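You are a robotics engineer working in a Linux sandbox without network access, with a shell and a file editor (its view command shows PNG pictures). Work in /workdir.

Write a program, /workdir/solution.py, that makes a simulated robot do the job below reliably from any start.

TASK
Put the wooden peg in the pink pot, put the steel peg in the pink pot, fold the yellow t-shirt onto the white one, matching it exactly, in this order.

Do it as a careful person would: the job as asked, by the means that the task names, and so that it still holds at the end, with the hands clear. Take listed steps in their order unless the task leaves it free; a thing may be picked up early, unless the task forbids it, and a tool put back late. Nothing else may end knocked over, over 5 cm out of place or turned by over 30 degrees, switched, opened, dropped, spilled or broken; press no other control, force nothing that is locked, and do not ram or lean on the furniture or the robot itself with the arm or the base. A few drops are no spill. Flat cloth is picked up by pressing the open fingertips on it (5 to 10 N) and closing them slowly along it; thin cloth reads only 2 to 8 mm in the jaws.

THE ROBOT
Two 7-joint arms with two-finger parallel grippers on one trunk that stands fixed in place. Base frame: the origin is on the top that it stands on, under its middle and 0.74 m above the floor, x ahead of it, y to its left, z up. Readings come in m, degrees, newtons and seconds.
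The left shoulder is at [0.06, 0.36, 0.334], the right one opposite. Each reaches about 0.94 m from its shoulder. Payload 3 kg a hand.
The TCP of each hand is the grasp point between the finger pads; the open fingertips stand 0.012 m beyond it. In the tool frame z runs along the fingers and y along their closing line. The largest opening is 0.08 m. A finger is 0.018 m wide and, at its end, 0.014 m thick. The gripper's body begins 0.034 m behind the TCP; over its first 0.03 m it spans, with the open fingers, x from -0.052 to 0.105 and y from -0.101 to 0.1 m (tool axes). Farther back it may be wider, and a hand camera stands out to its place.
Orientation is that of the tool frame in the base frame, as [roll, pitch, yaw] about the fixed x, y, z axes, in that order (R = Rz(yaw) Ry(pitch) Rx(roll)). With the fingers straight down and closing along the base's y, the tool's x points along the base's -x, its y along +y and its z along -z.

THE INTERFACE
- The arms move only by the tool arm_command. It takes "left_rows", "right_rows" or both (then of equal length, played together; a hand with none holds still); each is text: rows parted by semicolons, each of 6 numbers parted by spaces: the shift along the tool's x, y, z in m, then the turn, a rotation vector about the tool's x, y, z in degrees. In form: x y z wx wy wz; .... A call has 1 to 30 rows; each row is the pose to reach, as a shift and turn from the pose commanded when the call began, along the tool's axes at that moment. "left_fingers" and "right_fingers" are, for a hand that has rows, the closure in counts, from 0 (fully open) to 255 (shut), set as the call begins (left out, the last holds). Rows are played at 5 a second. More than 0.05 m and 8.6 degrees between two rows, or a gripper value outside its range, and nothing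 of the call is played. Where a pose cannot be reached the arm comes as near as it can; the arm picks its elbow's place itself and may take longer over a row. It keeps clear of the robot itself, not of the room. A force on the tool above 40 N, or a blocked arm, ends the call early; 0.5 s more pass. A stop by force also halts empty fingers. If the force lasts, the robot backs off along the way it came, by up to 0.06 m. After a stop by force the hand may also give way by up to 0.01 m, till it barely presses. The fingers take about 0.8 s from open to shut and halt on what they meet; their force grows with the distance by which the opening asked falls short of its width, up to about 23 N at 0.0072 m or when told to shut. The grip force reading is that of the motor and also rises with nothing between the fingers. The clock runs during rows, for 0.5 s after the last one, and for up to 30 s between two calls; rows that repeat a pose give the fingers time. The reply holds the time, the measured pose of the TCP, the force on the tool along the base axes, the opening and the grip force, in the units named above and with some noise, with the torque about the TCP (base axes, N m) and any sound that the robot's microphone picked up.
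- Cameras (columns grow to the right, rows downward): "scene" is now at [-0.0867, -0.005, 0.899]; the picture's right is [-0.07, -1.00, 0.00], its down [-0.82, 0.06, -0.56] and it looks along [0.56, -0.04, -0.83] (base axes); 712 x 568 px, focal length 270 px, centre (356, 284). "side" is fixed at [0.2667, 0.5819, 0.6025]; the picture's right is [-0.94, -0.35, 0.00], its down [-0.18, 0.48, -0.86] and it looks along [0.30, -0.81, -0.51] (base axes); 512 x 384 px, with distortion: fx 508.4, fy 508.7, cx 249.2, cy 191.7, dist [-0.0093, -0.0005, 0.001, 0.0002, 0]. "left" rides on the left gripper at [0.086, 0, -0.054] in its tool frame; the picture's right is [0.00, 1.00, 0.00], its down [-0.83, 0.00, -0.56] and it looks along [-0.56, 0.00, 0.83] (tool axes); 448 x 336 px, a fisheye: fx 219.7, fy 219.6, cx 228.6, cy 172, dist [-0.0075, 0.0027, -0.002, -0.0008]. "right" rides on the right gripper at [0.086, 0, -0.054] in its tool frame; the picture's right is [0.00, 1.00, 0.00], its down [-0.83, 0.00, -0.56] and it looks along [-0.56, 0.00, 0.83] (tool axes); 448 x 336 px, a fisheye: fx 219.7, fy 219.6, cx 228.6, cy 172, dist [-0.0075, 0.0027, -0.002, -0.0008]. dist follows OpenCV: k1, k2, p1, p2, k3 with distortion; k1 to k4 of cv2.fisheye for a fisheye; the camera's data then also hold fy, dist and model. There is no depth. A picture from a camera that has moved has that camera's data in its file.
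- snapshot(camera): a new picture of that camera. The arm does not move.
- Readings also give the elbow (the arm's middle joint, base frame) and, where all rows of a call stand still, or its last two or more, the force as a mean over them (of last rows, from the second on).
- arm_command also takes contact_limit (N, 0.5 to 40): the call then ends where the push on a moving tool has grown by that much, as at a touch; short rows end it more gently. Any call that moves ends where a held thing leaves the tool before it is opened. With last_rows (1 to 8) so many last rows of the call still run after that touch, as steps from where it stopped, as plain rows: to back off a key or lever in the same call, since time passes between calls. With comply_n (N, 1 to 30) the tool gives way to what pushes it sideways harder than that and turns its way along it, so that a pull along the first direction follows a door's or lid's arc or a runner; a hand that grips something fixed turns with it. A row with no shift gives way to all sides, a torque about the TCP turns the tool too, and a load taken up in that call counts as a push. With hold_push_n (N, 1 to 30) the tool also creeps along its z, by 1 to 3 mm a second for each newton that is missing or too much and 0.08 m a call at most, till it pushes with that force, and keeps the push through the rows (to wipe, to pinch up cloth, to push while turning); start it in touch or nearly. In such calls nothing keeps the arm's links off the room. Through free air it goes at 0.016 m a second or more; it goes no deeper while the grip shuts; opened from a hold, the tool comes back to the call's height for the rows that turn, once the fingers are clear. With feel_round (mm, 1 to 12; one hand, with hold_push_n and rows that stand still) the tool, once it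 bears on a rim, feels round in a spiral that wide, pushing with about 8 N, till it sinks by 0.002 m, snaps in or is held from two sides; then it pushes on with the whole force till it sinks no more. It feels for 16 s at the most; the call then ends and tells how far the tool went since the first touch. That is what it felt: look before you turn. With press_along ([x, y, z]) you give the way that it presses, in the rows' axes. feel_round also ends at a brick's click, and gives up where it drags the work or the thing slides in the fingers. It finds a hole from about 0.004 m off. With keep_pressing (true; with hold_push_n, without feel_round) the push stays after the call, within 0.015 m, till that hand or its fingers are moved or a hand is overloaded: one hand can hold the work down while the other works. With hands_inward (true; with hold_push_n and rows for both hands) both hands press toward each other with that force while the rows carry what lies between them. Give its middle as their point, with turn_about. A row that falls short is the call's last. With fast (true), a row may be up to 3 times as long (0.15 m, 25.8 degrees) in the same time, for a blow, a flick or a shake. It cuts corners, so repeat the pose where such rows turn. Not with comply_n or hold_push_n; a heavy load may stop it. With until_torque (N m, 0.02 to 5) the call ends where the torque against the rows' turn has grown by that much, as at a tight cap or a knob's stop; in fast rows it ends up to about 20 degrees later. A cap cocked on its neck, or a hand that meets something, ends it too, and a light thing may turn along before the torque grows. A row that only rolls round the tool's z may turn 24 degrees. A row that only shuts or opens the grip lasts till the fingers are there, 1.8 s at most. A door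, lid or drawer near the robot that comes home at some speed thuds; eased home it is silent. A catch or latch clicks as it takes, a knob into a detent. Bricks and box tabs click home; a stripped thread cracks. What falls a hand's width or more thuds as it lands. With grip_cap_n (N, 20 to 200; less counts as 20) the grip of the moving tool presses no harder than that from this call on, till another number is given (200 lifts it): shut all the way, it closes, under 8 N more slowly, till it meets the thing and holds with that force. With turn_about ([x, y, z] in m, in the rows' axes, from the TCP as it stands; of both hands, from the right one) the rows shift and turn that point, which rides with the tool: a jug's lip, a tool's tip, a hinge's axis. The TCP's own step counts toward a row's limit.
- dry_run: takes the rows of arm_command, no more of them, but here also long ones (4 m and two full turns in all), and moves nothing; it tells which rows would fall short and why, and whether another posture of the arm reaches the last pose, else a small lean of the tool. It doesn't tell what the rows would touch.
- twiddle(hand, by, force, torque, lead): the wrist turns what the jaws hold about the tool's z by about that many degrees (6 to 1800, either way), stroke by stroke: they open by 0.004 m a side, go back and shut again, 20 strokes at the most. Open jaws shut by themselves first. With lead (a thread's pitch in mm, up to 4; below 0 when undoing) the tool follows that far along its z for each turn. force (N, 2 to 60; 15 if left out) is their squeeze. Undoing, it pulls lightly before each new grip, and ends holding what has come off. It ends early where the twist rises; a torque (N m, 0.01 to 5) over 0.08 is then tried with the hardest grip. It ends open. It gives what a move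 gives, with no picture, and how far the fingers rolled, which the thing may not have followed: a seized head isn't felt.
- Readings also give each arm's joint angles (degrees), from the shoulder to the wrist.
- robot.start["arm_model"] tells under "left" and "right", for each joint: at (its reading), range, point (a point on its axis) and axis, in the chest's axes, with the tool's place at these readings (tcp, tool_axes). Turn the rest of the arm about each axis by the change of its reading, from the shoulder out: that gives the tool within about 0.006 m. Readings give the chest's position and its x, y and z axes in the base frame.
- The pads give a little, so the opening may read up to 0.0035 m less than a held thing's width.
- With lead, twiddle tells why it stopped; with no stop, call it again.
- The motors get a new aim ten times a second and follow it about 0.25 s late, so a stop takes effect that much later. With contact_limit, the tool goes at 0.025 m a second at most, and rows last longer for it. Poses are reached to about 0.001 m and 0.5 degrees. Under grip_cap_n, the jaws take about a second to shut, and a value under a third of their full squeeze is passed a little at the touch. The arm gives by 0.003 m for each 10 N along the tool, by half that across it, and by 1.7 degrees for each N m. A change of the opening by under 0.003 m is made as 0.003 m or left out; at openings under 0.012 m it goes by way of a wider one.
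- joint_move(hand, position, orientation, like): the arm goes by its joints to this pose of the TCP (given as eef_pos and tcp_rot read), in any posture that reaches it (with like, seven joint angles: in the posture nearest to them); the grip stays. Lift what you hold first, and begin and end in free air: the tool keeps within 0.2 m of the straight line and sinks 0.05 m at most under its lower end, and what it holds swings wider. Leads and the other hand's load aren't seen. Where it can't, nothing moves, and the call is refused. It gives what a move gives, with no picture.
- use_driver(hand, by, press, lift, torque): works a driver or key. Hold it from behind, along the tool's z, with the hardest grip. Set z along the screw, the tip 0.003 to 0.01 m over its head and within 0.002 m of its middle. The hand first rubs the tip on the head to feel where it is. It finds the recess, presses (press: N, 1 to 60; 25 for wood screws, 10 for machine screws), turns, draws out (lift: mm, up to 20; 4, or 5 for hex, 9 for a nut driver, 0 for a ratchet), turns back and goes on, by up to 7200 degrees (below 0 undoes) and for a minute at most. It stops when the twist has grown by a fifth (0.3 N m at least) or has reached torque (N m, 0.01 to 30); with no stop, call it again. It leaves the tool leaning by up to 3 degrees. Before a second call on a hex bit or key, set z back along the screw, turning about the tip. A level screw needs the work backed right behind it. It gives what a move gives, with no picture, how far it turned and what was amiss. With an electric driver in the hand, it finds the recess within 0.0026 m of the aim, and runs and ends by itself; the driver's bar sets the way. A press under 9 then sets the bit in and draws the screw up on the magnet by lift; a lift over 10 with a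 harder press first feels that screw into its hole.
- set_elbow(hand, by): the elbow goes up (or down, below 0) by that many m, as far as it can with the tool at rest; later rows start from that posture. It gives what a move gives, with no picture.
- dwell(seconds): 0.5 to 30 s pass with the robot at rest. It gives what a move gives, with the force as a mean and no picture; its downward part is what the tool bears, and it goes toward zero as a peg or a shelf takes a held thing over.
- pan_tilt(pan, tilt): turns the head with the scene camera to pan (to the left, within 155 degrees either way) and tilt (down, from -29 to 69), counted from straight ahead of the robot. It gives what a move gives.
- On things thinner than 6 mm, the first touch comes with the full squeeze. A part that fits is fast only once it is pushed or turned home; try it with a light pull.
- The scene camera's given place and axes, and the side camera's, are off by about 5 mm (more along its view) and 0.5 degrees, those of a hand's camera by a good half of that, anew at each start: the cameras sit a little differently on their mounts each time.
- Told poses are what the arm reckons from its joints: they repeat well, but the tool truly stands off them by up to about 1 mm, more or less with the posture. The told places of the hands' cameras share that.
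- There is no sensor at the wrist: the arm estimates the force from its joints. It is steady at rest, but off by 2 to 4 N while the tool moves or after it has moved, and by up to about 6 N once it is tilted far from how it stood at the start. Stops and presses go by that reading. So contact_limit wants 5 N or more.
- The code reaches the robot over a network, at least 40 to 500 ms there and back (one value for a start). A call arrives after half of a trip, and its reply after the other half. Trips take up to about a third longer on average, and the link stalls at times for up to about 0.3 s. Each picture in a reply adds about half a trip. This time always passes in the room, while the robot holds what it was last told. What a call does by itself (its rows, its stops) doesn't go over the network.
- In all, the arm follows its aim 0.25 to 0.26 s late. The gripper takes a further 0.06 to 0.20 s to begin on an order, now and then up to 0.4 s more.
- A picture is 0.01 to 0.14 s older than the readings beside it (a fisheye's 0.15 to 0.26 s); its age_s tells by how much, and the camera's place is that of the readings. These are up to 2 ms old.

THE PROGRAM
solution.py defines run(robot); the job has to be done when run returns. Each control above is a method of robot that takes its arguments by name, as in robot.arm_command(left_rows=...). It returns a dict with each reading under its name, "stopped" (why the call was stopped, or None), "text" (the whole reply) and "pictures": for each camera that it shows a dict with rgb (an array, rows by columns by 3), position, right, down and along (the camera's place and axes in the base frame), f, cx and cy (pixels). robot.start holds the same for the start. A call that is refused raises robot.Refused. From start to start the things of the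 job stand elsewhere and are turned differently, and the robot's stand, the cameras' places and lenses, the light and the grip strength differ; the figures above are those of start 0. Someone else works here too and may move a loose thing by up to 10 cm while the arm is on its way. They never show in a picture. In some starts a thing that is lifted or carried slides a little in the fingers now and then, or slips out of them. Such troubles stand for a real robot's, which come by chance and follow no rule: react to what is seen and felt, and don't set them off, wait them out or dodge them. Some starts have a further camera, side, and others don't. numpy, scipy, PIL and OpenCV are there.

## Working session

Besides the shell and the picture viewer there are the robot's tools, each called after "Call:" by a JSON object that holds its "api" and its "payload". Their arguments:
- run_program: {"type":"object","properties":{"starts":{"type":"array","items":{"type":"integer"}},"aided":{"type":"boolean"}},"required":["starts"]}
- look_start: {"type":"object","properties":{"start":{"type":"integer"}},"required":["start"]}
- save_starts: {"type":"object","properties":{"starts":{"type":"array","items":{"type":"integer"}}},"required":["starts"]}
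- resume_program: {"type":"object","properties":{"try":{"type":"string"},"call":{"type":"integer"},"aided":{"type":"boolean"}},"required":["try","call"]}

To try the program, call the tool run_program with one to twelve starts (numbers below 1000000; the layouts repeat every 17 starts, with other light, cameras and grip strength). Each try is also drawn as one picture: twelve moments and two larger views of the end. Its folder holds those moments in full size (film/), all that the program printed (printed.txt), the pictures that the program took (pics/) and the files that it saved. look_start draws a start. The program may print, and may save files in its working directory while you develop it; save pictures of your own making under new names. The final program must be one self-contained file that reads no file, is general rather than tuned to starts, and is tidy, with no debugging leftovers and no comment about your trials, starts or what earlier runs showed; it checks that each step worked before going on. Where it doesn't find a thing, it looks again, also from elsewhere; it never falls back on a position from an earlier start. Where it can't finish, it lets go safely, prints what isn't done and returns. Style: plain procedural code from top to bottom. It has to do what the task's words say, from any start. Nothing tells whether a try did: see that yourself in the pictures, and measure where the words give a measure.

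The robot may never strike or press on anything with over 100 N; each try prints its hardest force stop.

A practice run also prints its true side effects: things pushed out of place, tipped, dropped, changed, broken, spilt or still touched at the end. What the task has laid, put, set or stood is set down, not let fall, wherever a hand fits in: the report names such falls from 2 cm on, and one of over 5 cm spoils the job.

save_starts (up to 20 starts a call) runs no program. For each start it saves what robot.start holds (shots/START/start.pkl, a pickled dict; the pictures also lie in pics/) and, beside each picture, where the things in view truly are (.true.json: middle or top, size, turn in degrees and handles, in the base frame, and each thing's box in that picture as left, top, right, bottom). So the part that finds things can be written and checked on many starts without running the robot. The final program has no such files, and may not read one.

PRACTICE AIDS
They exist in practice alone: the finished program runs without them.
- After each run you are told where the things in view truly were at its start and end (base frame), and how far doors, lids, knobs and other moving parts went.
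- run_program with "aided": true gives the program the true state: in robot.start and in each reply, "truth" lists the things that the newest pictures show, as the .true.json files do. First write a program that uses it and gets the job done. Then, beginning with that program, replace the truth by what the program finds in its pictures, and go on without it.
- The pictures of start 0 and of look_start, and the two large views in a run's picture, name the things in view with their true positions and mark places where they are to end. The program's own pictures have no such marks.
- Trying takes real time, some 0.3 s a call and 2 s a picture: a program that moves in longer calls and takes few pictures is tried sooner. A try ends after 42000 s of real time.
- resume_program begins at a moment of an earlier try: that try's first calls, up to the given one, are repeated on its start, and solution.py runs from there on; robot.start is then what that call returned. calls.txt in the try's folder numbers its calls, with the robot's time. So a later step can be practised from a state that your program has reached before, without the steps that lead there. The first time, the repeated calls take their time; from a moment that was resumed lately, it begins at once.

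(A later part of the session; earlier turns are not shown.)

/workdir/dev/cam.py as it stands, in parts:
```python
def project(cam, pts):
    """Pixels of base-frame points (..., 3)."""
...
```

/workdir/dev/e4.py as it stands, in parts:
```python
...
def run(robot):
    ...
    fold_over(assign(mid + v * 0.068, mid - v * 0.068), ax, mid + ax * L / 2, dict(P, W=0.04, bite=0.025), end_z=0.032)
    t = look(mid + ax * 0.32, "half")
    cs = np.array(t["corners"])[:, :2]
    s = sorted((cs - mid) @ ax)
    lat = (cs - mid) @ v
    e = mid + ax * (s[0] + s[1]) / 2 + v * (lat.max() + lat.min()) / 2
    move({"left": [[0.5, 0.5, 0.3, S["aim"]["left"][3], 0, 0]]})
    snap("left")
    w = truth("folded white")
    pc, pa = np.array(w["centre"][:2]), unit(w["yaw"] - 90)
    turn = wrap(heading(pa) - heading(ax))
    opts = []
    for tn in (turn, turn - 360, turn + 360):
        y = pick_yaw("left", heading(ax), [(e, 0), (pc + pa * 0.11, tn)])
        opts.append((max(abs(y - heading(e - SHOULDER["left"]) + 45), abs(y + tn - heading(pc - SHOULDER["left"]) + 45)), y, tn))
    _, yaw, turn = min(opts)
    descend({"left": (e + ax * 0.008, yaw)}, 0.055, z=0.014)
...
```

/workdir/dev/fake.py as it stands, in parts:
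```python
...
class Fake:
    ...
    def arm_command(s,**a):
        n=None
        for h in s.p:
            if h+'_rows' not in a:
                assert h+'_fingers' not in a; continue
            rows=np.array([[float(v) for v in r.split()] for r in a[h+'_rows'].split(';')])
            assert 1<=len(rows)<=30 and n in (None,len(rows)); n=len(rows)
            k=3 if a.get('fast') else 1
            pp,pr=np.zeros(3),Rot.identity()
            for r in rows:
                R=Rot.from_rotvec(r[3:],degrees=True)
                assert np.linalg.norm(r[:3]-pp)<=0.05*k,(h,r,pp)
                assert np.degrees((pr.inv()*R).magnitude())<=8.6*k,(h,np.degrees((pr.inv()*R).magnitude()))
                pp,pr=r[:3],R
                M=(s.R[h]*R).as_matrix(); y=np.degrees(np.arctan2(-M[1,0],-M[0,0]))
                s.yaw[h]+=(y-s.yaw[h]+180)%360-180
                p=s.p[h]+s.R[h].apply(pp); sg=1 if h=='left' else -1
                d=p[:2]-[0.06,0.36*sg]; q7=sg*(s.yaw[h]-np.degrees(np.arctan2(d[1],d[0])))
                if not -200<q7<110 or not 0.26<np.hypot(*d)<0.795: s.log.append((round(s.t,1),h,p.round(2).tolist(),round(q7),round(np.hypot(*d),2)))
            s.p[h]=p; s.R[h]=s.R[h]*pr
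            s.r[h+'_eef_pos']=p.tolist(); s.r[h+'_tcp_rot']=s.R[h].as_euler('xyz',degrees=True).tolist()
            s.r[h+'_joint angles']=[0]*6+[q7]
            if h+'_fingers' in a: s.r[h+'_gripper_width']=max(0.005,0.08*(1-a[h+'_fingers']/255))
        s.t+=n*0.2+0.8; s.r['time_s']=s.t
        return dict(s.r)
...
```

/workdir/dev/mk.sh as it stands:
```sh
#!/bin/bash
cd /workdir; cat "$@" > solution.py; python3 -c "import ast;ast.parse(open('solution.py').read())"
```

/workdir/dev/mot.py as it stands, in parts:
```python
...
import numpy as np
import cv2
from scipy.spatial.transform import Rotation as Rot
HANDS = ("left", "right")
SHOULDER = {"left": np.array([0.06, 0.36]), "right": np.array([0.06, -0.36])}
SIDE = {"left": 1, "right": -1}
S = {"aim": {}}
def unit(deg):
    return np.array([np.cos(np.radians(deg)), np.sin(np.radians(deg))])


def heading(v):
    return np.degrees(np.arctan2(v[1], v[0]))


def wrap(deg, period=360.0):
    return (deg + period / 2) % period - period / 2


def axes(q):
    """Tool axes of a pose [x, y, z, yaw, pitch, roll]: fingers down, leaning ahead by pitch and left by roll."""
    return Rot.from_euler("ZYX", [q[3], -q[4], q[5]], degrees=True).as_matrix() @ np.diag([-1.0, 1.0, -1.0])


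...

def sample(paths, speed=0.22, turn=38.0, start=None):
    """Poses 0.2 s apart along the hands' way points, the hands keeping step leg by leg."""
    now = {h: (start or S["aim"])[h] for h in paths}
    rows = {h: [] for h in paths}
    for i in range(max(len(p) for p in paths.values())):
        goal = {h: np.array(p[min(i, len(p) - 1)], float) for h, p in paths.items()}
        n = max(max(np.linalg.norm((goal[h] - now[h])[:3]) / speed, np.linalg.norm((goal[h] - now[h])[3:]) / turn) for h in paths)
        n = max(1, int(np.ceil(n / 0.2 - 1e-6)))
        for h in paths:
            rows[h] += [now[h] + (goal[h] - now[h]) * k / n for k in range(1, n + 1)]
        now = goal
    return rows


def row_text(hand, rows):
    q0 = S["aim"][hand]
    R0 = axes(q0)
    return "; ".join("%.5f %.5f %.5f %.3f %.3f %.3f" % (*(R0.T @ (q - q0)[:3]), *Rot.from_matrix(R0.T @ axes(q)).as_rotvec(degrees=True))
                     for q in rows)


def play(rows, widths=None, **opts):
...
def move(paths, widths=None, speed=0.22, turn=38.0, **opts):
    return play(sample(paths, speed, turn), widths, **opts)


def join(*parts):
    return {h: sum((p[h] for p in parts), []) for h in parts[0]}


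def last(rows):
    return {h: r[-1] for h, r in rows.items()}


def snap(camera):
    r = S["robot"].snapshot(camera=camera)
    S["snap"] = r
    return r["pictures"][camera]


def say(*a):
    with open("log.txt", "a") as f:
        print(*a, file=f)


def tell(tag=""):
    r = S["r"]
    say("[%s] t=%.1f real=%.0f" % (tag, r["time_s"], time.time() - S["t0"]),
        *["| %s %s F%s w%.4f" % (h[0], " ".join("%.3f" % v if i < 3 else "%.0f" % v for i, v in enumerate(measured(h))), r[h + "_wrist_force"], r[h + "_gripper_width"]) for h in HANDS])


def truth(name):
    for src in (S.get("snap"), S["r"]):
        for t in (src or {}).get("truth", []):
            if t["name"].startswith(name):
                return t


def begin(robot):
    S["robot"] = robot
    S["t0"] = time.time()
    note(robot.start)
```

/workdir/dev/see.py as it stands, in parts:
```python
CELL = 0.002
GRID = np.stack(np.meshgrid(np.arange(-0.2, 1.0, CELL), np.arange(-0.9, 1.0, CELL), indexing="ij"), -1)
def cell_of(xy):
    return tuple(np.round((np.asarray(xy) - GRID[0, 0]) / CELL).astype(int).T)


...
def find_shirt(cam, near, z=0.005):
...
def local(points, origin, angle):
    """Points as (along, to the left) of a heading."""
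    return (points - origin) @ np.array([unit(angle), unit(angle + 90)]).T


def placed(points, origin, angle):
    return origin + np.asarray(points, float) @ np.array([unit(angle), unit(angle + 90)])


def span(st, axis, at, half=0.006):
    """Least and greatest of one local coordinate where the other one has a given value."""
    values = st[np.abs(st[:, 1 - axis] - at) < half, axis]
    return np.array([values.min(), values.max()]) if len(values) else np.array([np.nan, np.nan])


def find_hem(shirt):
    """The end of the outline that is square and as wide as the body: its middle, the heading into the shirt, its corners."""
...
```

View /workdir/v/m.png

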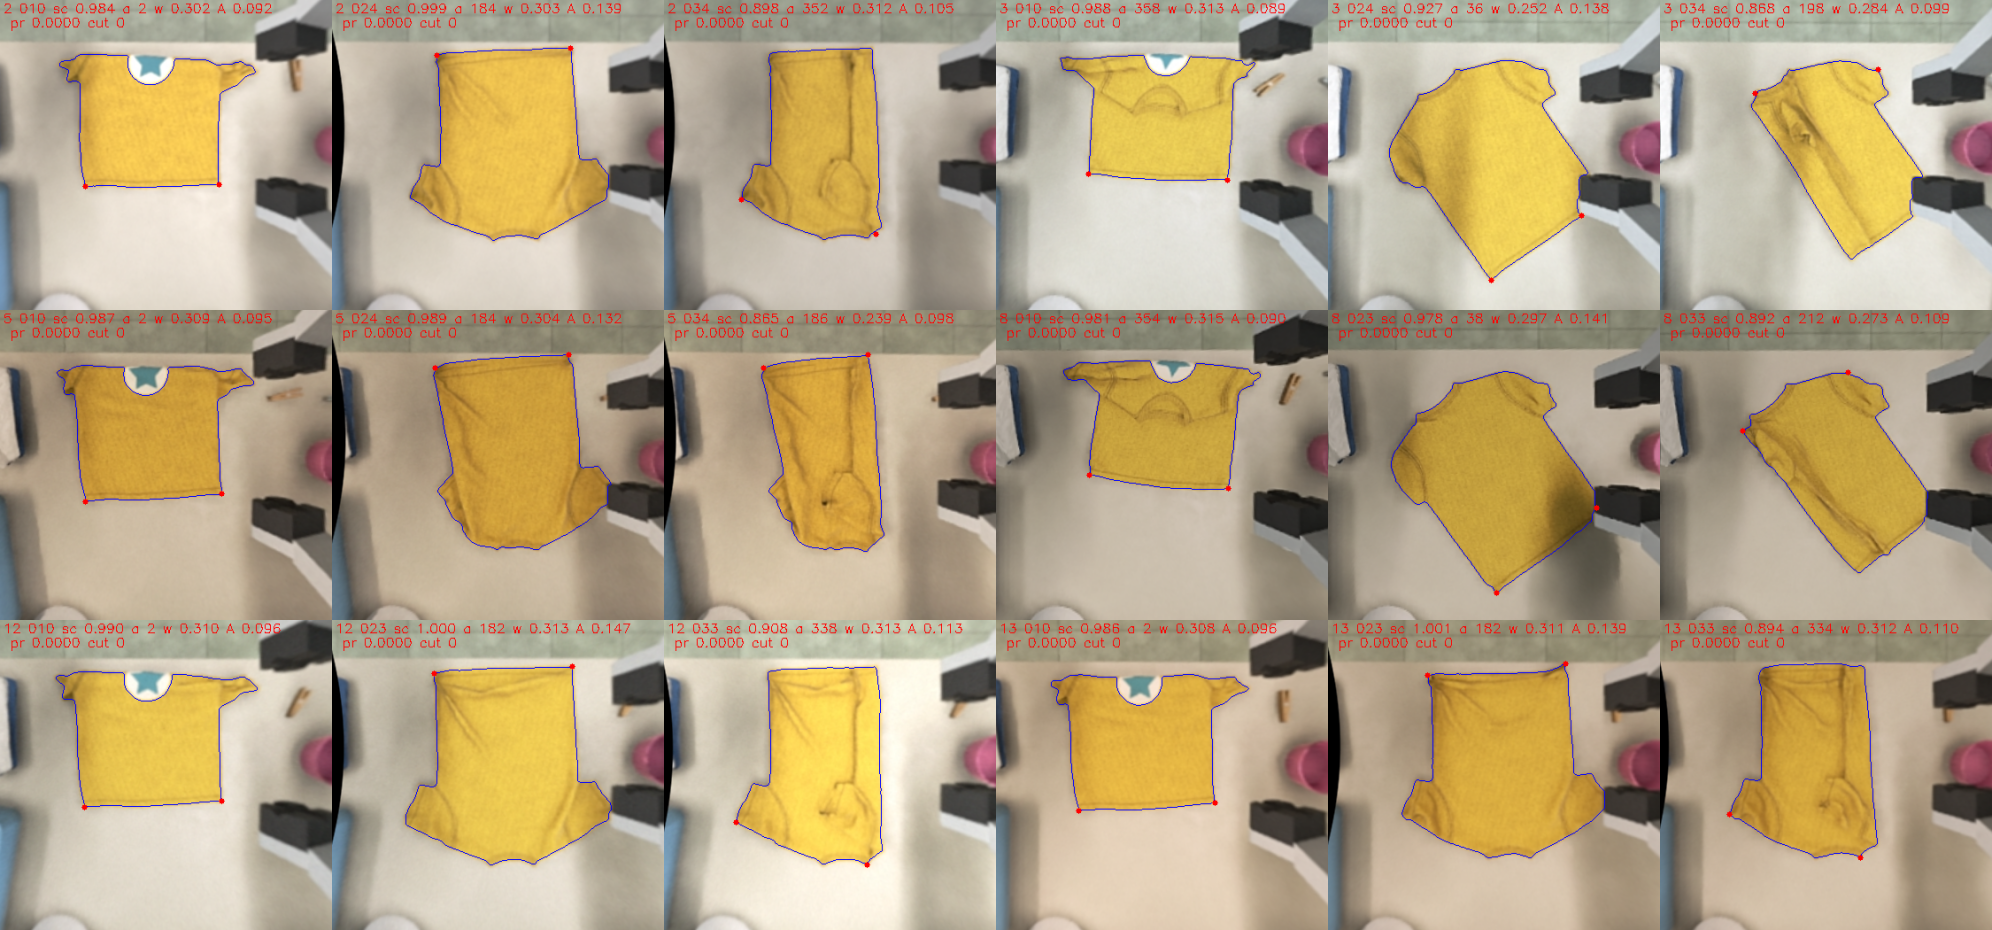

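```bash
cd /workdir && sed -i 's/^import cv2$/import cv2\nfrom scipy import ndimage/' dev/mot.py && cat > dev/act.py <<'E'


BODY_WIDTH = 0.312
PRESS = 0.012
PARK = {"left": [0.5, 0.42, 0.3], "right": [0.45, -0.3, 0.3]}


def pick_yaw(hand, closing, points, away=None):
    """Of the yaws that close the jaws along a heading, the one that suits joint 7 and keeps the camera from the other hand."""
    best = None
    for k in range(-3, 4):
        yaw = closing - 90 + 180 * k
        q7 = [SIDE[hand] * (yaw + d - heading(np.array(p[:2]) - SHOULDER[hand])) for p, d in points]
        cost = 10 * max(0, max(q7) - 98, -188 - min(q7)) + 0.1 * abs(yaw - S["aim"][hand][3])
        if away is not None:
            cost += 100 * (unit(yaw) @ away)
        if best is None or cost < best[0]:
            best = (cost, yaw)
    return best[1]


def lean(yaw, toward, deg):
    """Pitch and roll that lean the fingertips toward a heading."""
    return [deg * np.cos(np.radians(toward - yaw)), deg * np.sin(np.radians(toward - yaw))]


def clear_of_body(rows):
    for h in rows:
        for q in rows[h]:
            out = q[:2] - SHOULDER[h]
            q[:2] = SHOULDER[h] + out * max(1, 0.335 / np.linalg.norm(out))
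    return rows


def travel(paths, widths=None):
    return play(clear_of_body(sample(paths)), widths)


def look(centre, height=0.57, yaw=-90):
    tcp = np.array([*centre, height]) - axes([0, 0, 0, yaw, -21, 0]) @ [0.086, 0, -0.054]
    right = [*PARK["right"], S["aim"]["right"][3], 0, 0]
    travel({"left": [[*tcp, yaw, -21, 0]] * 2, "right": [right]}, {"left": 0.08})
    return snap("left")


def look_shirt(centre, tag, height=0.57, z=0.005):
    shirt = find_shirt(look(centre, height), centre, z)
    t = truth("yellow")
    say(tag, "area %.4f print %.4f" % (shirt["area"], len(shirt["print"]) * CELL ** 2), {k: v for k, v in (t or {}).items() if k not in ("name", "box")})
    tell(tag)
    return shirt


def pinch(grips, width, bite, floor=0.0, high=0.13, tilt=0):
    """grips: hand -> (edge point, heading into the cloth, yaw). Returns the rows during which the jaws are to shut."""
    spot = {h: g[0] + unit(g[1]) * (bite - width / 2) for h, g in grips.items()}
    at = lambda h, z: [*spot[h], floor + z, grips[h][2], *lean(grips[h][2], grips[h][1], tilt)]
    rows = clear_of_body(sample({h: [at(h, high)] for h in grips}))
    rows = join(rows, sample({h: [at(h, PRESS + 0.025)] for h in grips}, start=last(rows)))
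    rows = join(rows, sample({h: [at(h, PRESS + np.sin(np.radians(tilt)) * width / 2)] for h in grips}, speed=0.04, start=last(rows)))
    play(rows, {h: width for h in grips})
    tell("pressed")
    rows = {}
    for h, g in grips.items():
        shift = np.array([*unit(g[1]) * (width / 2 - 0.004), -np.sin(np.radians(tilt)) * (width / 2 - 0.004), 0, 0, 0])
        rows[h] = [S["aim"][h] + shift * f + [0, 0, 0.0003 * (i % 2), 0, 0, 0] for i, f in enumerate([0.5] + [1] * 6)]
    return rows


def release(wipe, width=0.03, up=0.1):
    rows = {h: [S["aim"][h] + [0, 0, 0.0003 * (i % 2 + 1), 0, 0, 0] for i in range(4)] for h in wipe}
    rows = join(rows, sample({h: [rows[h][-1] + [*wipe[h], 0.008, 0, 0, 0]] for h in wipe}, speed=0.08, start=last(rows)))
    rows = join(rows, sample({h: [[*rows[h][-1][:2], up + rows[h][-1][2], rows[h][-1][3], 0, 0]] for h in wipe}, start=last(rows)))
    play(rows, {h: width for h in wipe})


def carry(rows, legs, speed=0.22):
    """Shut the jaws over the given rows and go on along the legs."""
    reply = play(join(rows, sample({h: [leg[h] for leg in legs] for h in rows}, speed, start=last(rows))), {h: 0 for h in rows})
    tell("carried")
    return reply


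def pair(middle, across, half, z, toward=0, tilt=0):
    """Both hands, cameras outward; across is the heading from the right hand to the left."""
    yaws = {"left": across - 180, "right": across}
    return {h: [*(middle + SIDE[h] * half * unit(across)), z, yaws[h], *lean(yaws[h], toward, tilt)] for h in HANDS}


def assign(a, b):
    cost = lambda r: r * r + 50 * max(0, r - 0.77, 0.33 - r)
    ca = sum(cost(np.linalg.norm(p[:2] - SHOULDER[h])) for h, p in (("left", a), ("right", b)))
    cb = sum(cost(np.linalg.norm(p[:2] - SHOULDER[h])) for h, p in (("left", b), ("right", a)))
    return {"left": a, "right": b} if ca < cb else {"left": b, "right": a}


def fold_over(edge, goal, toward, width, bite, arc=0.75, end_z=0.022, tilt=0):
    """Pinch the edge points and turn them over onto the goal points."""
    n = unit(toward)
    apart = edge["left"] - edge["right"]
    grips = {h: (edge[h], toward, pick_yaw(h, toward, [(edge[h], 0), (goal[h], 0)], SIDE[h] * apart / np.linalg.norm(apart))) for h in edge}
    rows = pinch(grips, width, bite)
    steps = max(8, int(max(np.linalg.norm(goal[h] - edge[h]) for h in edge) / 0.028))
    for h in grips:
        q, end = rows[h][-1], goal[h] - n * bite
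        for t in np.linspace(0, 1, steps + 1)[1:]:
            z = PRESS + (end_z - PRESS) * t + arc * np.linalg.norm(end - q[:2]) / 2 * np.sin(np.pi * t)
            rows[h].append(np.array([*(q[:2] + (end - q[:2]) * (1 - np.cos(np.pi * t)) / 2), z, q[3], *lean(q[3], toward + 180, tilt * t)]))
    play(rows, {h: 0 for h in grips})
    tell("folded")
    release({h: n * 0.02 for h in grips})


def body_frame(shirt, hem):
    """The hem's middle, the heading to the collar, and the length."""
    st = local(shirt["points"], hem["middle"], hem["angle"])
    length = np.percentile(st[:, 0], 99.9)
    mids = np.array([[s, span(st, 1, s).mean()] for s in np.arange(0.04, 0.2, 0.02)])
    neck = np.array([length, np.mean(np.percentile(st[st[:, 0] > length - 0.022, 1], [2, 98]))])
    slope, offset = np.polyfit(*np.vstack([mids, [neck] * 4]).T, 1)
    return placed([0, offset], hem["middle"], hem["angle"]), hem["angle"] + np.degrees(np.arctan(slope)), length


def box_of(points, angle, search=25):
    """The tightest rectangle near a heading: centre, heading, length, width."""
    best = None
    for a in angle + np.arange(-search, search + 0.1, 1.0):
        low, high = np.percentile(local(points, np.zeros(2), a), [1.5, 98.5], axis=0)
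        if best is None or np.prod(high - low) < best[0]:
            best = (np.prod(high - low), placed((low + high) / 2, np.zeros(2), a), a, *((high - low) / 0.97))
    return best[1:]
E
cat > dev/e5.py <<'E'

import os


def teal(cam):
    h, s, v = cv2.split(cv2.cvtColor(cam["rgb"].astype(np.float32) / 255, cv2.COLOR_RGB2HSV))
    return (h > 150) & (h < 215) & (s > 0.2)


def spread(shirt):
    hull = cv2.convexHull(shirt["points"].astype(np.float32))[:, 0].astype(float)
    d = np.linalg.norm(hull[:, None] - hull[None], axis=2)
    i, j = np.unravel_index(d.argmax(), d.shape)
    pts = assign(hull[i], hull[j])
    across = heading(pts["left"] - pts["right"])
    say("tips", pts, across)
    u = unit(across)
    rows = pinch({h: (pts[h] - SIDE[h] * 0.014 * u, across - 90, across - 180 * (h == "left")) for h in HANDS}, 0.05, 0.025, high=0.16)
    for h in HANDS:
        rows[h] = [S["aim"][h] + [0, 0, 0.0003 * (i % 2), 0, 0, 0] for i in range(7)]
    cy = 0.14
    legs = [{h: rows[h][-1] + [*(SIDE[h] * 0.02 * u), 0.08, 0, 0, 0] for h in HANDS}, pair(np.array([0.37, cy]), 90, 0.18, 0.38)]
    carry(rows, legs)
    r = move({h: [q] for h, q in pair(np.array([0.37, cy]), 90, 0.225, 0.38).items()}, speed=0.025, contact_limit=6)
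    tell("stretched")
    snap("scene")
    half = min(0.205, np.linalg.norm((S["aim"]["left"] - S["aim"]["right"])[:2]) / 2 - 0.008)
    legs = [pair(np.array([0.35, cy]), 90, half, 0.32), pair(np.array([0.64, cy]), 90, half, 0.035)]
    move({h: [leg[h] for leg in legs] for h in HANDS})
    release({h: np.array([0.02, 0]) for h in HANDS}, 0.05)


def take_hem(hem, swap):
    pts = dict(zip(HANDS, hem["corners"][::-1] if swap else hem["corners"]))
    across = wrap(heading(pts["left"] - pts["right"]) - 90) + 90
    u, n = unit(across), unit(hem["angle"])
    rows = pinch({h: (pts[h] - SIDE[h] * 0.014 * u, hem["angle"], across - 180 * (h == "left")) for h in HANDS}, 0.035, 0.02)
    return rows, np.linalg.norm(pts["left"] - pts["right"]) / 2 - 0.014, n


def to_packet(P):
    robot = S["robot"]
    look(np.array([0.55, 0.55]), 0.4, 0)
    S["pile"] = truth("folded white")
    shirt = look_shirt(np.array([0.52, 0.17]), "heap")
    spread(shirt)
    shirt = look_shirt(np.array([0.5, 0.14]), "open")
    hem, swap = find_hem(shirt), False
    a, home = P["a"], np.array(P["home"])
    for attempt in range(2):
        rows, half, n = take_hem(hem, swap)
        way = lambda s, z, tilt=0: pair(home + unit(a) * s, a + 90, half, z, a, tilt)
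        carry(rows, [{h: rows[h][-1] + [*(n * 0.08), 0.2, 0, 0, 0] for h in HANDS}, way(0.25, 0.48, 10), way(0.42, 0.48, 32)])
        cam = snap("scene")
        px = project(cam, [*(home + unit(a) * 0.42), 0.48 - 0.3]).astype(int)
        count = teal(cam)[px[1] - 14:px[1] + 14, px[0] - 18:px[0] + 18].sum()
        say("print pixels", count, px)
        if P["type"] == "B" or attempt:
            break
        side = lambda y, z, tilt=0: pair(np.array([0.47, y]), 0, half, z, 75, tilt)
        legs = [pair(np.array([0.5, 0.15]), 60, half, 0.48, 50, 20), side(0.28, 0.46, 30), side(0.3, 0.33, 25), side(0.08, 0.07, 10), side(0.02, 0.022)]
        move({h: [leg[h] for leg in legs] for h in HANDS})
        tell("aside")
        release({h: np.array([0, -0.02]) for h in HANDS})
        shirt = look_shirt(np.array([0.47, 0.18]), "aside")
        hem, swap = find_hem(shirt), True
    legs = [way(0.42, P["touch"], 30), way(0.07, 0.07, 10), way(0, 0.022, 10)]
    move({h: [leg[h] for leg in legs] for h in HANDS})
    tell("laid")
    release({h: -unit(a) * 0.02 for h in HANDS})
    centre = home + unit(a) * 0.2
    shirt = look_shirt(centre, "flat")
    hem = find_hem(shirt)
    origin, a, length = body_frame(shirt, hem)
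    say("frame", origin, a, length, hem)
    for side in (1, -1):
        st = local(shirt["points"], origin, a)
        low = np.array([span(st, 0, side * 0.13)[0] + 0.016, span(st, 1, 0.025)[(side + 1) // 2]])
        upper = st[st[:, 0] > 0.27]
        tip = upper[np.argsort(-side * upper[:, 1] - 0.3 * upper[:, 0])[:8]].mean(0)
        tip[0] -= 0.008
        tip[1] = span(st, 1, tip[0], 0.003)[(side + 1) // 2]
        mirror = lambda p, down: np.array([p[0] - down, 2 * side * P["crease"] - p[1]])
        edge = assign(placed(low, origin, a), placed(tip, origin, a))
        goal = {h: placed(mirror(local(edge[h], origin, a), P["down"] * (local(edge[h], origin, a)[0] > 0.2)), origin, a) for h in HANDS}
        fold_over(edge, goal, a - 90 * side, 0.035, 0.02)
        shirt = look_shirt(centre, "side")
    st = local(shirt["points"], origin, a)
    mid = np.mean([span(st, 1, s).mean() for s in (0.05, 0.1, 0.15)])
    top = np.mean([span(st, 1, s).mean() for s in (0.3, 0.33, 0.36)])
    hem_s = span(st, 0, mid, 0.03)[0]
    neck_s = span(st, 0, top, 0.04)[1]
    edge, goal = {}, {}
    for h in HANDS:
        s = span(st, 0, top + SIDE[h] * 0.068)[1]
        edge[h] = placed([s, top + SIDE[h] * 0.068], origin, a)
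        goal[h] = placed([hem_s - P["over"] + neck_s - s, mid + SIDE[h] * 0.068], origin, a)
    fold_over(edge, goal, a + 180, P["W"], P["bite"], arc=P["arc"], end_z=0.03)
    return origin + unit(a) * 0.1, a


def drag(point, inward, path, turn, width=0.05, bite=0.025, floor=0.0, speed=0.12, tilt=5, wipe=0.02):
    yaw = pick_yaw("left", inward, [(point, 0), (path[-1], turn[-1])])
    rows = pinch({"left": (point, inward, yaw)}, width, bite, floor, tilt=tilt)
    legs = [{"left": [*p, yaw + t, 0, 0]} for p, t in zip(path, turn)]
    carry(rows, legs[:-1], speed)
    snap("scene"); snap("side")
    move({"left": [legs[-1]["left"]]}, speed=speed)
    tell("placed"); snap("side")
    release({"left": -unit(inward + turn[-1]) * wipe}, 0.04)


def corner_of(shirt, c, a, sx, sy):
    st = local(shirt["points"], c, a)
    return placed(st[np.argsort(-sx * st[:, 0] - sy * st[:, 1])[:10]].mean(0), c, a)


def transfer(centre, a, how):
    shirt = look_shirt(centre, "packet", 0.42, 0.015)
    c, a, L, W = box_of(shirt["points"], a)
    say("packet", c, a, L, W)
    pc, pa = np.array(S["pile"]["centre"][:2]), S["pile"]["yaw"] - 90
    on = lambda s, t, z: [*placed([s, t], pc, pa), z]
    d = pa - a
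    if how in ("low", "high"):
        p = placed([0, W / 2], c, a)
        h = 0.085 if how == "low" else 0.17
        path = [[*(p + unit(a + 60) * 0.03), 0.035], on(-0.01, -0.3, 0.035), on(0, -0.2, 0.035), on(0, -0.13, h), on(0, -0.05, h), on(0, W / 2 - 0.02, 0.07)]
        drag(p, a - 90, path, [0, d - 20, d - 5, d, d, d])
    if how == "corner":
        p = corner_of(shirt, c, a, 1, 1)
        path = [[*(p + unit(a + 40) * 0.03), 0.035], on(0.02, -0.25, 0.035), on(0.02, -0.17, 0.035), on(0.02, -0.11, 0.08), on(0.03, 0.03, 0.08), on(L / 2 - 0.02, W / 2 - 0.015, 0.07)]
        drag(p, a + 220, path, [0, d + 25, d + 35, d + 40, d + 40, d], bite=0.035)
        shirt = look_shirt(pc, "first", 0.42, 0.055)
        c, a, _, _ = box_of(shirt["points"], pa + 15, 35)
        p = corner_of(shirt, c, a, -1, 1)
        drag(p, a - 40, [[*p, 0.075], on(-L / 2 + 0.02, W / 2 - 0.015, 0.07)], [0, pa - a], bite=0.035, floor=0.042)
    if how == "hang":
        p = placed([L / 2, 0], c, a)
        path = [[*(p + unit(a) * 0.04), 0.12], [*(p + unit(a) * 0.05), 0.27], on(-0.12, -0.1, 0.31), on(-0.12, 0, 0.31), on(-0.115, 0, 0.26), on(0.04, 0, 0.115), on(L / 2 - 0.02, 0, 0.07)]
        drag(p, a + 180, path, [0, 0, d, d, d, d, d], width=0.06, bite=0.035)
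    if how == "walk":
        p = placed([0, W / 2], c, a)
        path = [[*(p + unit(a + 60) * 0.03), 0.035], on(-0.01, -0.3, 0.035), on(0, -0.16, 0.03)]
        drag(p, a - 90, path, [0, d - 20, d])
        for k, (sx, t) in enumerate([(1, -0.03), (-1, 0.02), (1, W / 2), (-1, W / 2)]):
            shirt = look_shirt(placed([0, -0.15 + 0.05 * k], pc, pa), "walk", 0.42, 0.02 if k < 2 else 0.05)
            c, a, _, _ = box_of(shirt["points"], pa + (0, 20, -10, 15)[k], 30)
            p = corner_of(shirt, c, a, sx, 1)
            drag(p, a - 90 - sx * 40, [[*p, 0.085], on(sx * (L / 2 - 0.015), t - 0.02, 0.07)], [0, pa - a], bite=0.035, floor=0.042 * (k > 1))
    look_shirt(pc, "end", 0.42, 0.055)
    snap("side"); snap("scene")
    say(truth("folded white"))


def run(robot):
    begin(robot)
    key = int(os.getcwd().split("start")[-1])
    P = dict(a=28, home=(0.26, 0.0), touch=0.43, crease=0.086, down=0.0, over=0.015, W=0.05, bite=0.03, arc=0.75, type="B", how="low")
    P.update({8: {}, 25: dict(how="high", down=0.015, W=0.04, bite=0.022), 4: dict(how="corner", touch=0.46, down=0.015, arc=0.6),
              14: dict(how="walk", touch=0.39, down=0.03), 2: dict(type="A", how="hang", down=0.015), 5: dict(type="A", down=0.015, arc=0.9)}[key])
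    say(key, P)
    centre, a = to_packet(P)
    transfer(centre, a, P["how"])
E
bash dev/mk.sh dev/mot.py dev/cam.py dev/see.py dev/act.py dev/e5.py
cat > dev/fake2.py <<'E'
"""Fake robot with a drawn shirt, to catch slips in the code."""
import sys,os,importlib; sys.path[:0]=['/workdir/dev','/workdir']
from fake import *
import cv2
SH=np.array([(0,.156),(.26,.156),(.26,.2),(.335,.232),(.42,.06),(.435,.05),(.435,-.05),(.42,-.06),(.335,-.232),(.26,-.2),(.26,-.156),(0,-.156)])
def clip(lo,hi,s1=1): return np.c_[np.minimum(SH[:,0],s1),np.clip(SH[:,1],lo,hi)]
def fake_shirt(M,poly,o,a):
    pts=M.placed(poly,np.array(o),a); m=np.zeros(M.GRID.shape[:2],np.uint8)
    cv2.fillPoly(m,[np.array(M.cell_of(pts)).T[:,::-1].astype(np.int32)],1); m=m>0
    return dict(mask=m,points=M.GRID[m],area=m.sum()*4e-6,print=np.zeros((0,2)),cut=False)
if __name__=='__main__':
  for k in (8,25,4,14,2,5):
    import solution as M; importlib.reload(M)
    os.makedirs(f'/tmp/f_start{k}',exist_ok=True); os.chdir(f'/tmp/f_start{k}')
    R=np.array([(-.11,.09),(.11,.09),(.11,-.09),(-.11,-.09)])
    seq=[(np.array([(0,.12),(.08,0),(0,-.12),(-.08,0)]),(.52,.17),31),(clip(-1,1,.28),(.38,.14),0)]
    if k in(2,5): seq+=[(clip(-1,1,.3),(.47,0.0),90)]
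    seq+=[(p,(.25,-.01),28) for p in (SH,clip(-1,.09),clip(-.09,.09),clip(-.09,.09,.22))]+[(R,(.55,.33),0)]*(k==14)+[(R,(.55,.5),5)]*6
    M.find_shirt=lambda *a,**kw: fake_shirt(M,*seq.pop(0))
    F=Fake(k%17); F.truth=[dict(name='folded white',centre=[0.55,0.55,0],yaw=92)]
    F.snapshot=lambda camera: dict(F.r,truth=F.truth)
    M.run(F); print(k,round(F.t),F.log[::3])
E
python3 dev/fake2.py
```

```text
Traceback (most recent call last):
  File "/workdir/dev/fake2.py", line 22, in <module>
    M.run(F); print(k,round(F.t),F.log[::3])
    ~~~~~^^^
  File "/workdir/solution.py", line 552, in run
    centre, a = to_packet(P)
                ~~~~~~~~~^^^
  File "/workdir/solution.py", line 461, in to_packet
    shirt = look_shirt(centre, "flat")
  File "/workdir/solution.py", line 305, in look_shirt
    shirt = find_shirt(look(centre, height), centre, z)
                       ~~~~^^^^^^^^^^^^^^^^
  File "/workdir/solution.py", line 300, in look
    travel({"left": [[*tcp, yaw, -21, 0]] * 2, "right": [right]}, {"left": 0.08})
    ~~~~~~^^^^^^^^^^^^^^^^^^^^^^^^^^^^^^^^^^^^^^^^^^^^^^^^^^^^^^^^^^^^^^^^^^^^^^^
  File "/workdir/solution.py", line 294, in travel
    return play(clear_of_body(sample(paths)), widths)
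  File "/workdir/solution.py", line 85, in play
    reply = S["robot"].arm_command(**args, **opts)
  File "/workdir/dev/fake.py", line 25, in arm_command
    assert np.linalg.norm(r[:3]-pp)<=0.05*k,(h,r,pp)
           ^^^^^^^^^^^^^^^^^^^^^^^^^^^^^^^^
AssertionError: ('left', array([-0.06686,  0.01825, -0.03256, -0.042  ,  1.909  ,  2.545  ]), array([0., 0., 0.]))
```

```bash
cd /workdir && python3 - <<'E'
import re
s=open('dev/mot.py').read()
old=s[s.index('def sample('):s.index('def row_text')]
new='''def between(hand, a, b, f, swing):
    """The pose at a fraction of the way; with swing, on an arc about the shoulder."""
    q = a + (b - a) * f
    if swing:
        u, v = a[:2] - SHOULDER[hand], b[:2] - SHOULDER[hand]
        q[:2] = SHOULDER[hand] + unit(heading(u) + f * wrap(heading(v) - heading(u))) * (np.linalg.norm(u) * (1 - f) + np.linalg.norm(v) * f)
    return q


def sample(paths, speed=0.22, turn=38.0, start=None, swing=False):
    """Poses 0.2 s apart along the hands' way points, the hands keeping step leg by leg."""
    now = {h: (start or S["aim"])[h] for h in paths}
    rows = {h: [] for h in paths}
    for i in range(max(len(p) for p in paths.values())):
        goal = {h: np.array(p[min(i, len(p) - 1)], float) for h, p in paths.items()}
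        seconds = 0.2
        for h in paths:
            steps = np.diff([between(h, now[h], goal[h], f, swing) for f in np.linspace(0, 1, 11)], axis=0) * 10
            seconds = max(seconds, np.linalg.norm(steps[:, :3], axis=1).max() / speed, np.linalg.norm(steps[0, 3:]) / turn)
        n = int(np.ceil(seconds / 0.2 - 1e-6))
        for h in paths:
            rows[h] += [between(h, now[h], goal[h], k / n, swing) for k in range(1, n + 1)]
        now = goal
    return rows


'''
open('dev/mot.py','w').write(s.replace(old,new))
s=open('dev/act.py').read()
old=s[s.index('def clear_of_body'):s.index('def look(')]
new='''def eased(hand, q):
    """The pose, leaned so that the wrist is neither too near the shoulder nor too far from it."""
    q = np.array(q, float)
    out = q[:2] - SHOULDER[hand]
    wrist = np.linalg.norm(out - 0.21 * axes(q)[:2, 2])
    farthest = 0.76 - 1.0 * max(0, q[2] - 0.15) ** 2
    q[4:] += lean(q[3], heading(out), np.degrees(np.arcsin(np.clip((wrist - np.clip(wrist, 0.345, farthest)) / 0.21, -0.45, 0.6))))
    return q


def travel(paths, widths=None):
    return play(sample(paths, swing=True), widths)


'''
s=s.replace(old,new)
s=s.replace("clear_of_body(sample({h: [at(h, high)] for h in grips}))","sample({h: [at(h, high)] for h in grips}, swing=True)")
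s=s.replace("{h: [[*rows[h][-1][:2], up + rows[h][-1][2], rows[h][-1][3], 0, 0]] for h in wipe}","{h: [eased(h, [*rows[h][-1][:2], up + rows[h][-1][2], rows[h][-1][3], 0, 0])] for h in wipe}")
s=s.replace("return {h: [*(middle + SIDE[h] * half * unit(across)), z, yaws[h], *lean(yaws[h], toward, tilt)] for h in HANDS}","return {h: eased(h, [*(middle + SIDE[h] * half * unit(across)), z, yaws[h], *lean(yaws[h], toward, tilt)]) for h in HANDS}")
open('dev/act.py','w').write(s)
s=open('dev/e5.py').read()
s=s.replace("way(0.25, 0.48, 10), way(0.42, 0.48, 32)","way(0.25, 0.48), way(0.42, 0.48, 10)").replace('way(0.42, P["touch"], 30), way(0.07, 0.07, 10), way(0, 0.022, 10)','way(0.42, P["touch"], 10), way(0.24, 0.245), way(0.07, 0.07), way(0, 0.025)')
s=s.replace("0.48, 50, 20), side(0.28, 0.46, 30), side(0.3, 0.33, 25), side(0.08, 0.07, 10)","0.48), side(0.28, 0.46), side(0.3, 0.33), side(0.08, 0.07)")
open('dev/e5.py','w').write(s)
s=open('dev/fake.py').read()
s=s.replace("if not -200<q7<110 or not 0.26<np.hypot(*d)<0.795:","d=d-0.21*M[:2,2]\n                if not -200<q7<110 or not 0.325<np.hypot(*d)<0.785-max(0,p[2]-0.15)**2:")
open('dev/fake.py','w').write(s)
E
bash dev/mk.sh dev/mot.py dev/cam.py dev/see.py dev/act.py dev/e5.py; python3 dev/fake2.py
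```

```text
8 113 [(91.2, 'left', [0.31, 0.12, 0.13], 71, np.float64(0.32))]
25 114 [(91.0, 'left', [0.31, 0.12, 0.13], 71, np.float64(0.32)), (91.0, 'left', [0.31, 0.12, 0.04], 71, np.float64(0.32)), (91.0, 'left', [0.31, 0.12, 0.01], 71, np.float64(0.32))]
4 123 []
14 160 [(95.6, 'left', [0.31, 0.15, 0.04], -113, np.float64(0.32))]
2 139 []
5 139 [(122.8, 'left', [0.31, 0.15, 0.04], 67, np.float64(0.32))]
```

```bash
cd /workdir && sed -i 's/home=(0.26, 0.0)/home=(0.268, -0.005)/' dev/e5.py && bash dev/mk.sh dev/mot.py dev/cam.py dev/see.py dev/act.py dev/e5.py; python3 dev/fake2.py
```

```text
8 113 [(96.4, 'left', [0.31, 0.15, 0.04], 67, np.float64(0.32))]
25 114 [(96.4, 'left', [0.31, 0.15, 0.04], 67, np.float64(0.32))]
4 123 []
14 160 [(95.6, 'left', [0.31, 0.15, 0.04], -113, np.float64(0.32))]
2 139 []
5 140 [(123.0, 'left', [0.31, 0.15, 0.04], 67, np.float64(0.32))]
```

Call:
{"api": "run_program", "payload": {"starts": [8,25,4,14,2,5], "aided": true}}

```text
start 8: the program ran to its end; ended at 127 s after 46 calls; force stops 0; side effects: none; picture: runs/006_start8/film.png
truly, at the start (base frame, m): wooden peg middle [0.616, -0.16, 0.008], turned 155.0 degrees; pink pot middle [0.473, -0.251, 0.025], turned -40.0 degrees; steel peg middle [0.654, -0.275, 0.008], turned 90.0 degrees; yellow t-shirt middle [0.517, 0.161, 0.032], its own corners (two of the hem, then the upper outer ends) [[0.596, 0.165, 0.001], [0.524, 0.157, 0.001], [0.468, 0.259, 0.001], [0.572, 0.084, 0.001]], the middle of its top edge [0.433, 0.183, 0.005], 20% lying open; folded white t-shirt middle [0.552, 0.528, 0.031], turned 96.0 degrees; folded blue t-shirt middle [0.552, 0.521, 0.01], turned 93.0 degrees
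truly, at the end (base frame, m): wooden peg middle [0.616, -0.16, 0.008], turned 155.0 degrees; pink pot middle [0.473, -0.251, 0.025], turned -40.0 degrees; steel peg middle [0.654, -0.275, 0.008], turned 90.0 degrees; yellow t-shirt middle [0.547, 0.46, 0.028], its own corners (two of the hem, then the upper outer ends) [[0.509, 0.282, 0.019], [0.434, 0.401, 0.023], [0.545, 0.491, 0.033], [0.551, 0.444, 0.005]], the middle of its top edge [0.561, 0.574, 0.065], 32% lying open; folded white t-shirt middle [0.539, 0.62, 0.031], turned 99.0 degrees; folded blue t-shirt middle [0.543, 0.596, 0.01], turned 95.0 degrees

start 25: the program ran to its end; ended at 126 s after 46 calls; force stops 1, the hardest at 40 N; side effects: none; picture: runs/006_start25/film.png
truly, at the start (base frame, m): wooden peg middle [0.616, -0.16, 0.008], turned 155.0 degrees; pink pot middle [0.473, -0.251, 0.025], turned -40.0 degrees; steel peg middle [0.654, -0.275, 0.008], turned 90.0 degrees; yellow t-shirt middle [0.517, 0.161, 0.032], its own corners (two of the hem, then the upper outer ends) [[0.596, 0.165, 0.001], [0.524, 0.157, 0.001], [0.468, 0.259, 0.001], [0.572, 0.084, 0.001]], the middle of its top edge [0.433, 0.183, 0.005], 20% lying open; folded white t-shirt middle [0.552, 0.528, 0.031], turned 96.0 degrees; folded blue t-shirt middle [0.552, 0.521, 0.01], turned 93.0 degrees
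truly, at the end (base frame, m): wooden peg middle [0.616, -0.16, 0.008], turned 155.0 degrees; pink pot middle [0.473, -0.251, 0.025], turned -40.0 degrees; steel peg middle [0.654, -0.275, 0.008], turned 90.0 degrees; yellow t-shirt middle [0.575, 0.484, 0.044], its own corners (two of the hem, then the upper outer ends) [[0.435, 0.466, 0.005], [0.469, 0.456, 0.049], [0.656, 0.498, 0.067], [0.604, 0.461, 0.043]], the middle of its top edge [0.722, 0.435, -0.001], 33% lying open; folded white t-shirt middle [0.549, 0.554, 0.031], turned 97.0 degrees; folded blue t-shirt middle [0.55, 0.533, 0.01], turned 93.0 degrees

start 4: the program ran to its end; ended at 128 s after 54 calls; force stops 0; side effects: none; picture: runs/006_start4/film.png
truly, at the start (base frame, m): wooden peg middle [0.647, -0.185, 0.008], turned 149.0 degrees; pink pot middle [0.515, -0.225, 0.025], turned 39.0 degrees; steel peg middle [0.645, -0.278, 0.008], turned 98.0 degrees; yellow t-shirt middle [0.517, 0.161, 0.032], its own corners (two of the hem, then the upper outer ends) [[0.596, 0.165, 0.001], [0.524, 0.157, 0.001], [0.468, 0.259, 0.001], [0.572, 0.084, 0.001]], the middle of its top edge [0.433, 0.183, 0.005], 20% lying open
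truly, at the end (base frame, m): wooden peg middle [0.647, -0.185, 0.008], turned 149.0 degrees; pink pot middle [0.515, -0.225, 0.025], turned 39.0 degrees; steel peg middle [0.645, -0.278, 0.008], turned 98.0 degrees; yellow t-shirt middle [0.548, 0.553, 0.036], its own corners (two of the hem, then the upper outer ends) [[0.341, 0.488, 0.014], [0.348, 0.55, 0.016], [0.629, 0.615, 0.057], [0.611, 0.556, 0.051]], the middle of its top edge [0.721, 0.569, -0.019], 50% lying open; folded white t-shirt middle [0.547, 0.546, 0.031], turned 100.0 degrees; folded blue t-shirt middle [0.547, 0.537, 0.01], turned 98.0 degrees

start 14: the program crashed; ended at 114 s after 43 calls; force stops 1, the hardest at 40 N; side effects: none; picture: runs/006_start14/film.png
truly, at the start (base frame, m): wooden peg middle [0.645, -0.158, 0.008], turned -138.0 degrees; pink pot middle [0.521, -0.227, 0.025], turned -119.0 degrees; steel peg middle [0.647, -0.284, 0.008], turned 120.0 degrees; yellow t-shirt middle [0.517, 0.161, 0.032], its own corners (two of the hem, then the upper outer ends) [[0.596, 0.165, 0.001], [0.524, 0.157, 0.001], [0.468, 0.259, 0.001], [0.572, 0.084, 0.001]], the middle of its top edge [0.433, 0.183, 0.005], 20% lying open
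truly, at the end (base frame, m): wooden peg middle [0.645, -0.158, 0.008], turned -138.0 degrees; pink pot middle [0.521, -0.227, 0.025], turned -119.0 degrees; steel peg middle [0.647, -0.284, 0.008], turned 120.0 degrees; yellow t-shirt middle [0.327, 0.085, 0.013], its own corners (two of the hem, then the upper outer ends) [[0.248, -0.009, 0.019], [0.224, 0.197, 0.012], [0.332, 0.094, 0.029], [0.366, 0.076, 0.013]], the middle of its top edge [0.225, 0.047, 0.005], 33% lying open; folded white t-shirt middle [0.552, 0.493, 0.031], turned 95.0 degrees; folded blue t-shirt middle [0.551, 0.487, 0.01], turned 93.0 degrees; blue washing trug middle [0.243, 0.598, 0.043], turned 4.0 degrees
Traceback (most recent call last):
  File "solution.py", line 567, in run
    transfer(centre, a, P["how"])
    ~~~~~~~~^^^^^^^^^^^^^^^^^^^^^
  File "solution.py", line 550, in transfer
    shirt = look_shirt(placed([0, -0.15 + 0.05 * k], pc, pa), "walk", 0.42, 0.02 if k < 2 else 0.05)
  File "solution.py", line 321, in look_shirt
    say(tag, "area %.4f print %.4f" % (shirt["area"], len(shirt["print"]) * CELL ** 2), {k: v for k, v in (t or {}).items() if k not in ("name", "box")})
                                       ~~~~~^^^^^^^^
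TypeError: 'NoneType' object is not subscriptable

start 2: the program ran to its end; ended at 148 s after 54 calls; force stops 0; side effects: none; picture: runs/006_start2/film.png
truly, at the start (base frame, m): wooden peg middle [0.631, -0.171, 0.008], turned -175.0 degrees; pink pot middle [0.473, -0.267, 0.025], turned 109.0 degrees; steel peg middle [0.615, -0.311, 0.008], turned -99.0 degrees; yellow t-shirt middle [0.523, 0.179, 0.032], its own corners (two of the hem, then the upper outer ends) [[0.444, 0.175, 0.001], [0.516, 0.183, 0.001], [0.572, 0.081, 0.001], [0.468, 0.256, 0.001]], the middle of its top edge [0.607, 0.157, 0.005], 20% lying open
truly, at the end (base frame, m): wooden peg middle [0.631, -0.171, 0.008], turned -175.0 degrees; pink pot middle [0.473, -0.267, 0.025], turned 109.0 degrees; steel peg middle [0.615, -0.311, 0.008], turned -99.0 degrees; yellow t-shirt middle [0.533, 0.592, 0.061], its own corners (two of the hem, then the upper outer ends) [[0.444, 0.661, 0.054], [0.452, 0.588, 0.056], [0.528, 0.597, 0.067], [0.466, 0.595, 0.067]], the middle of its top edge [0.45, 0.532, 0.059], 24% lying open; folded white t-shirt middle [0.541, 0.594, 0.031], turned 92.0 degrees; folded blue t-shirt middle [0.543, 0.59, 0.01], turned 90.0 degrees; blue washing trug middle [0.237, 0.592, 0.043], turned 2.0 degrees

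start 5: the program crashed; ended at 102 s after 35 calls; force stops 1, the hardest at 48 N; side effects: none; picture: runs/006_start5/film.png
truly, at the start (base frame, m): wooden peg middle [0.612, -0.142, 0.008], turned 103.0 degrees; pink pot middle [0.467, -0.243, 0.025], turned -39.0 degrees; steel peg middle [0.609, -0.268, 0.008], turned 94.0 degrees; yellow t-shirt middle [0.523, 0.179, 0.032], its own corners (two of the hem, then the upper outer ends) [[0.444, 0.175, 0.001], [0.516, 0.183, 0.001], [0.572, 0.081, 0.001], [0.468, 0.256, 0.001]], the middle of its top edge [0.607, 0.157, 0.005], 20% lying open
truly, at the end (base frame, m): wooden peg middle [0.612, -0.142, 0.008], turned 103.0 degrees; pink pot middle [0.467, -0.243, 0.025], turned -39.0 degrees; steel peg middle [0.609, -0.268, 0.008], turned 94.0 degrees; yellow t-shirt middle [0.456, 0.071, 0.007], its own corners (two of the hem, then the upper outer ends) [[0.22, 0.035, 0.014], [0.312, -0.142, 0.011], [0.616, -0.054, 0.009], [0.511, 0.125, 0.011]], the middle of its top edge [0.621, 0.183, 0.002], 74% lying open
Traceback (most recent call last):
  File "solution.py", line 566, in run
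    centre, a = to_packet(P)
                ~~~~~~~~~^^^
  File "solution.py", line 489, in to_packet
    fold_over(edge, goal, a - 90 * side, 0.035, 0.02)
    ~~~~~~~~~^^^^^^^^^^^^^^^^^^^^^^^^^^^^^^^^^^^^^^^^
  File "solution.py", line 381, in fold_over
    play(rows, {h: 0 for h in grips})
    ~~~~^^^^^^^^^^^^^^^^^^^^^^^^^^^^^
  File "solution.py", line 97, in play
    reply = S["robot"].arm_command(**args, **opts)
Refused: row 8 steps farther than a row can; nothing moved
```

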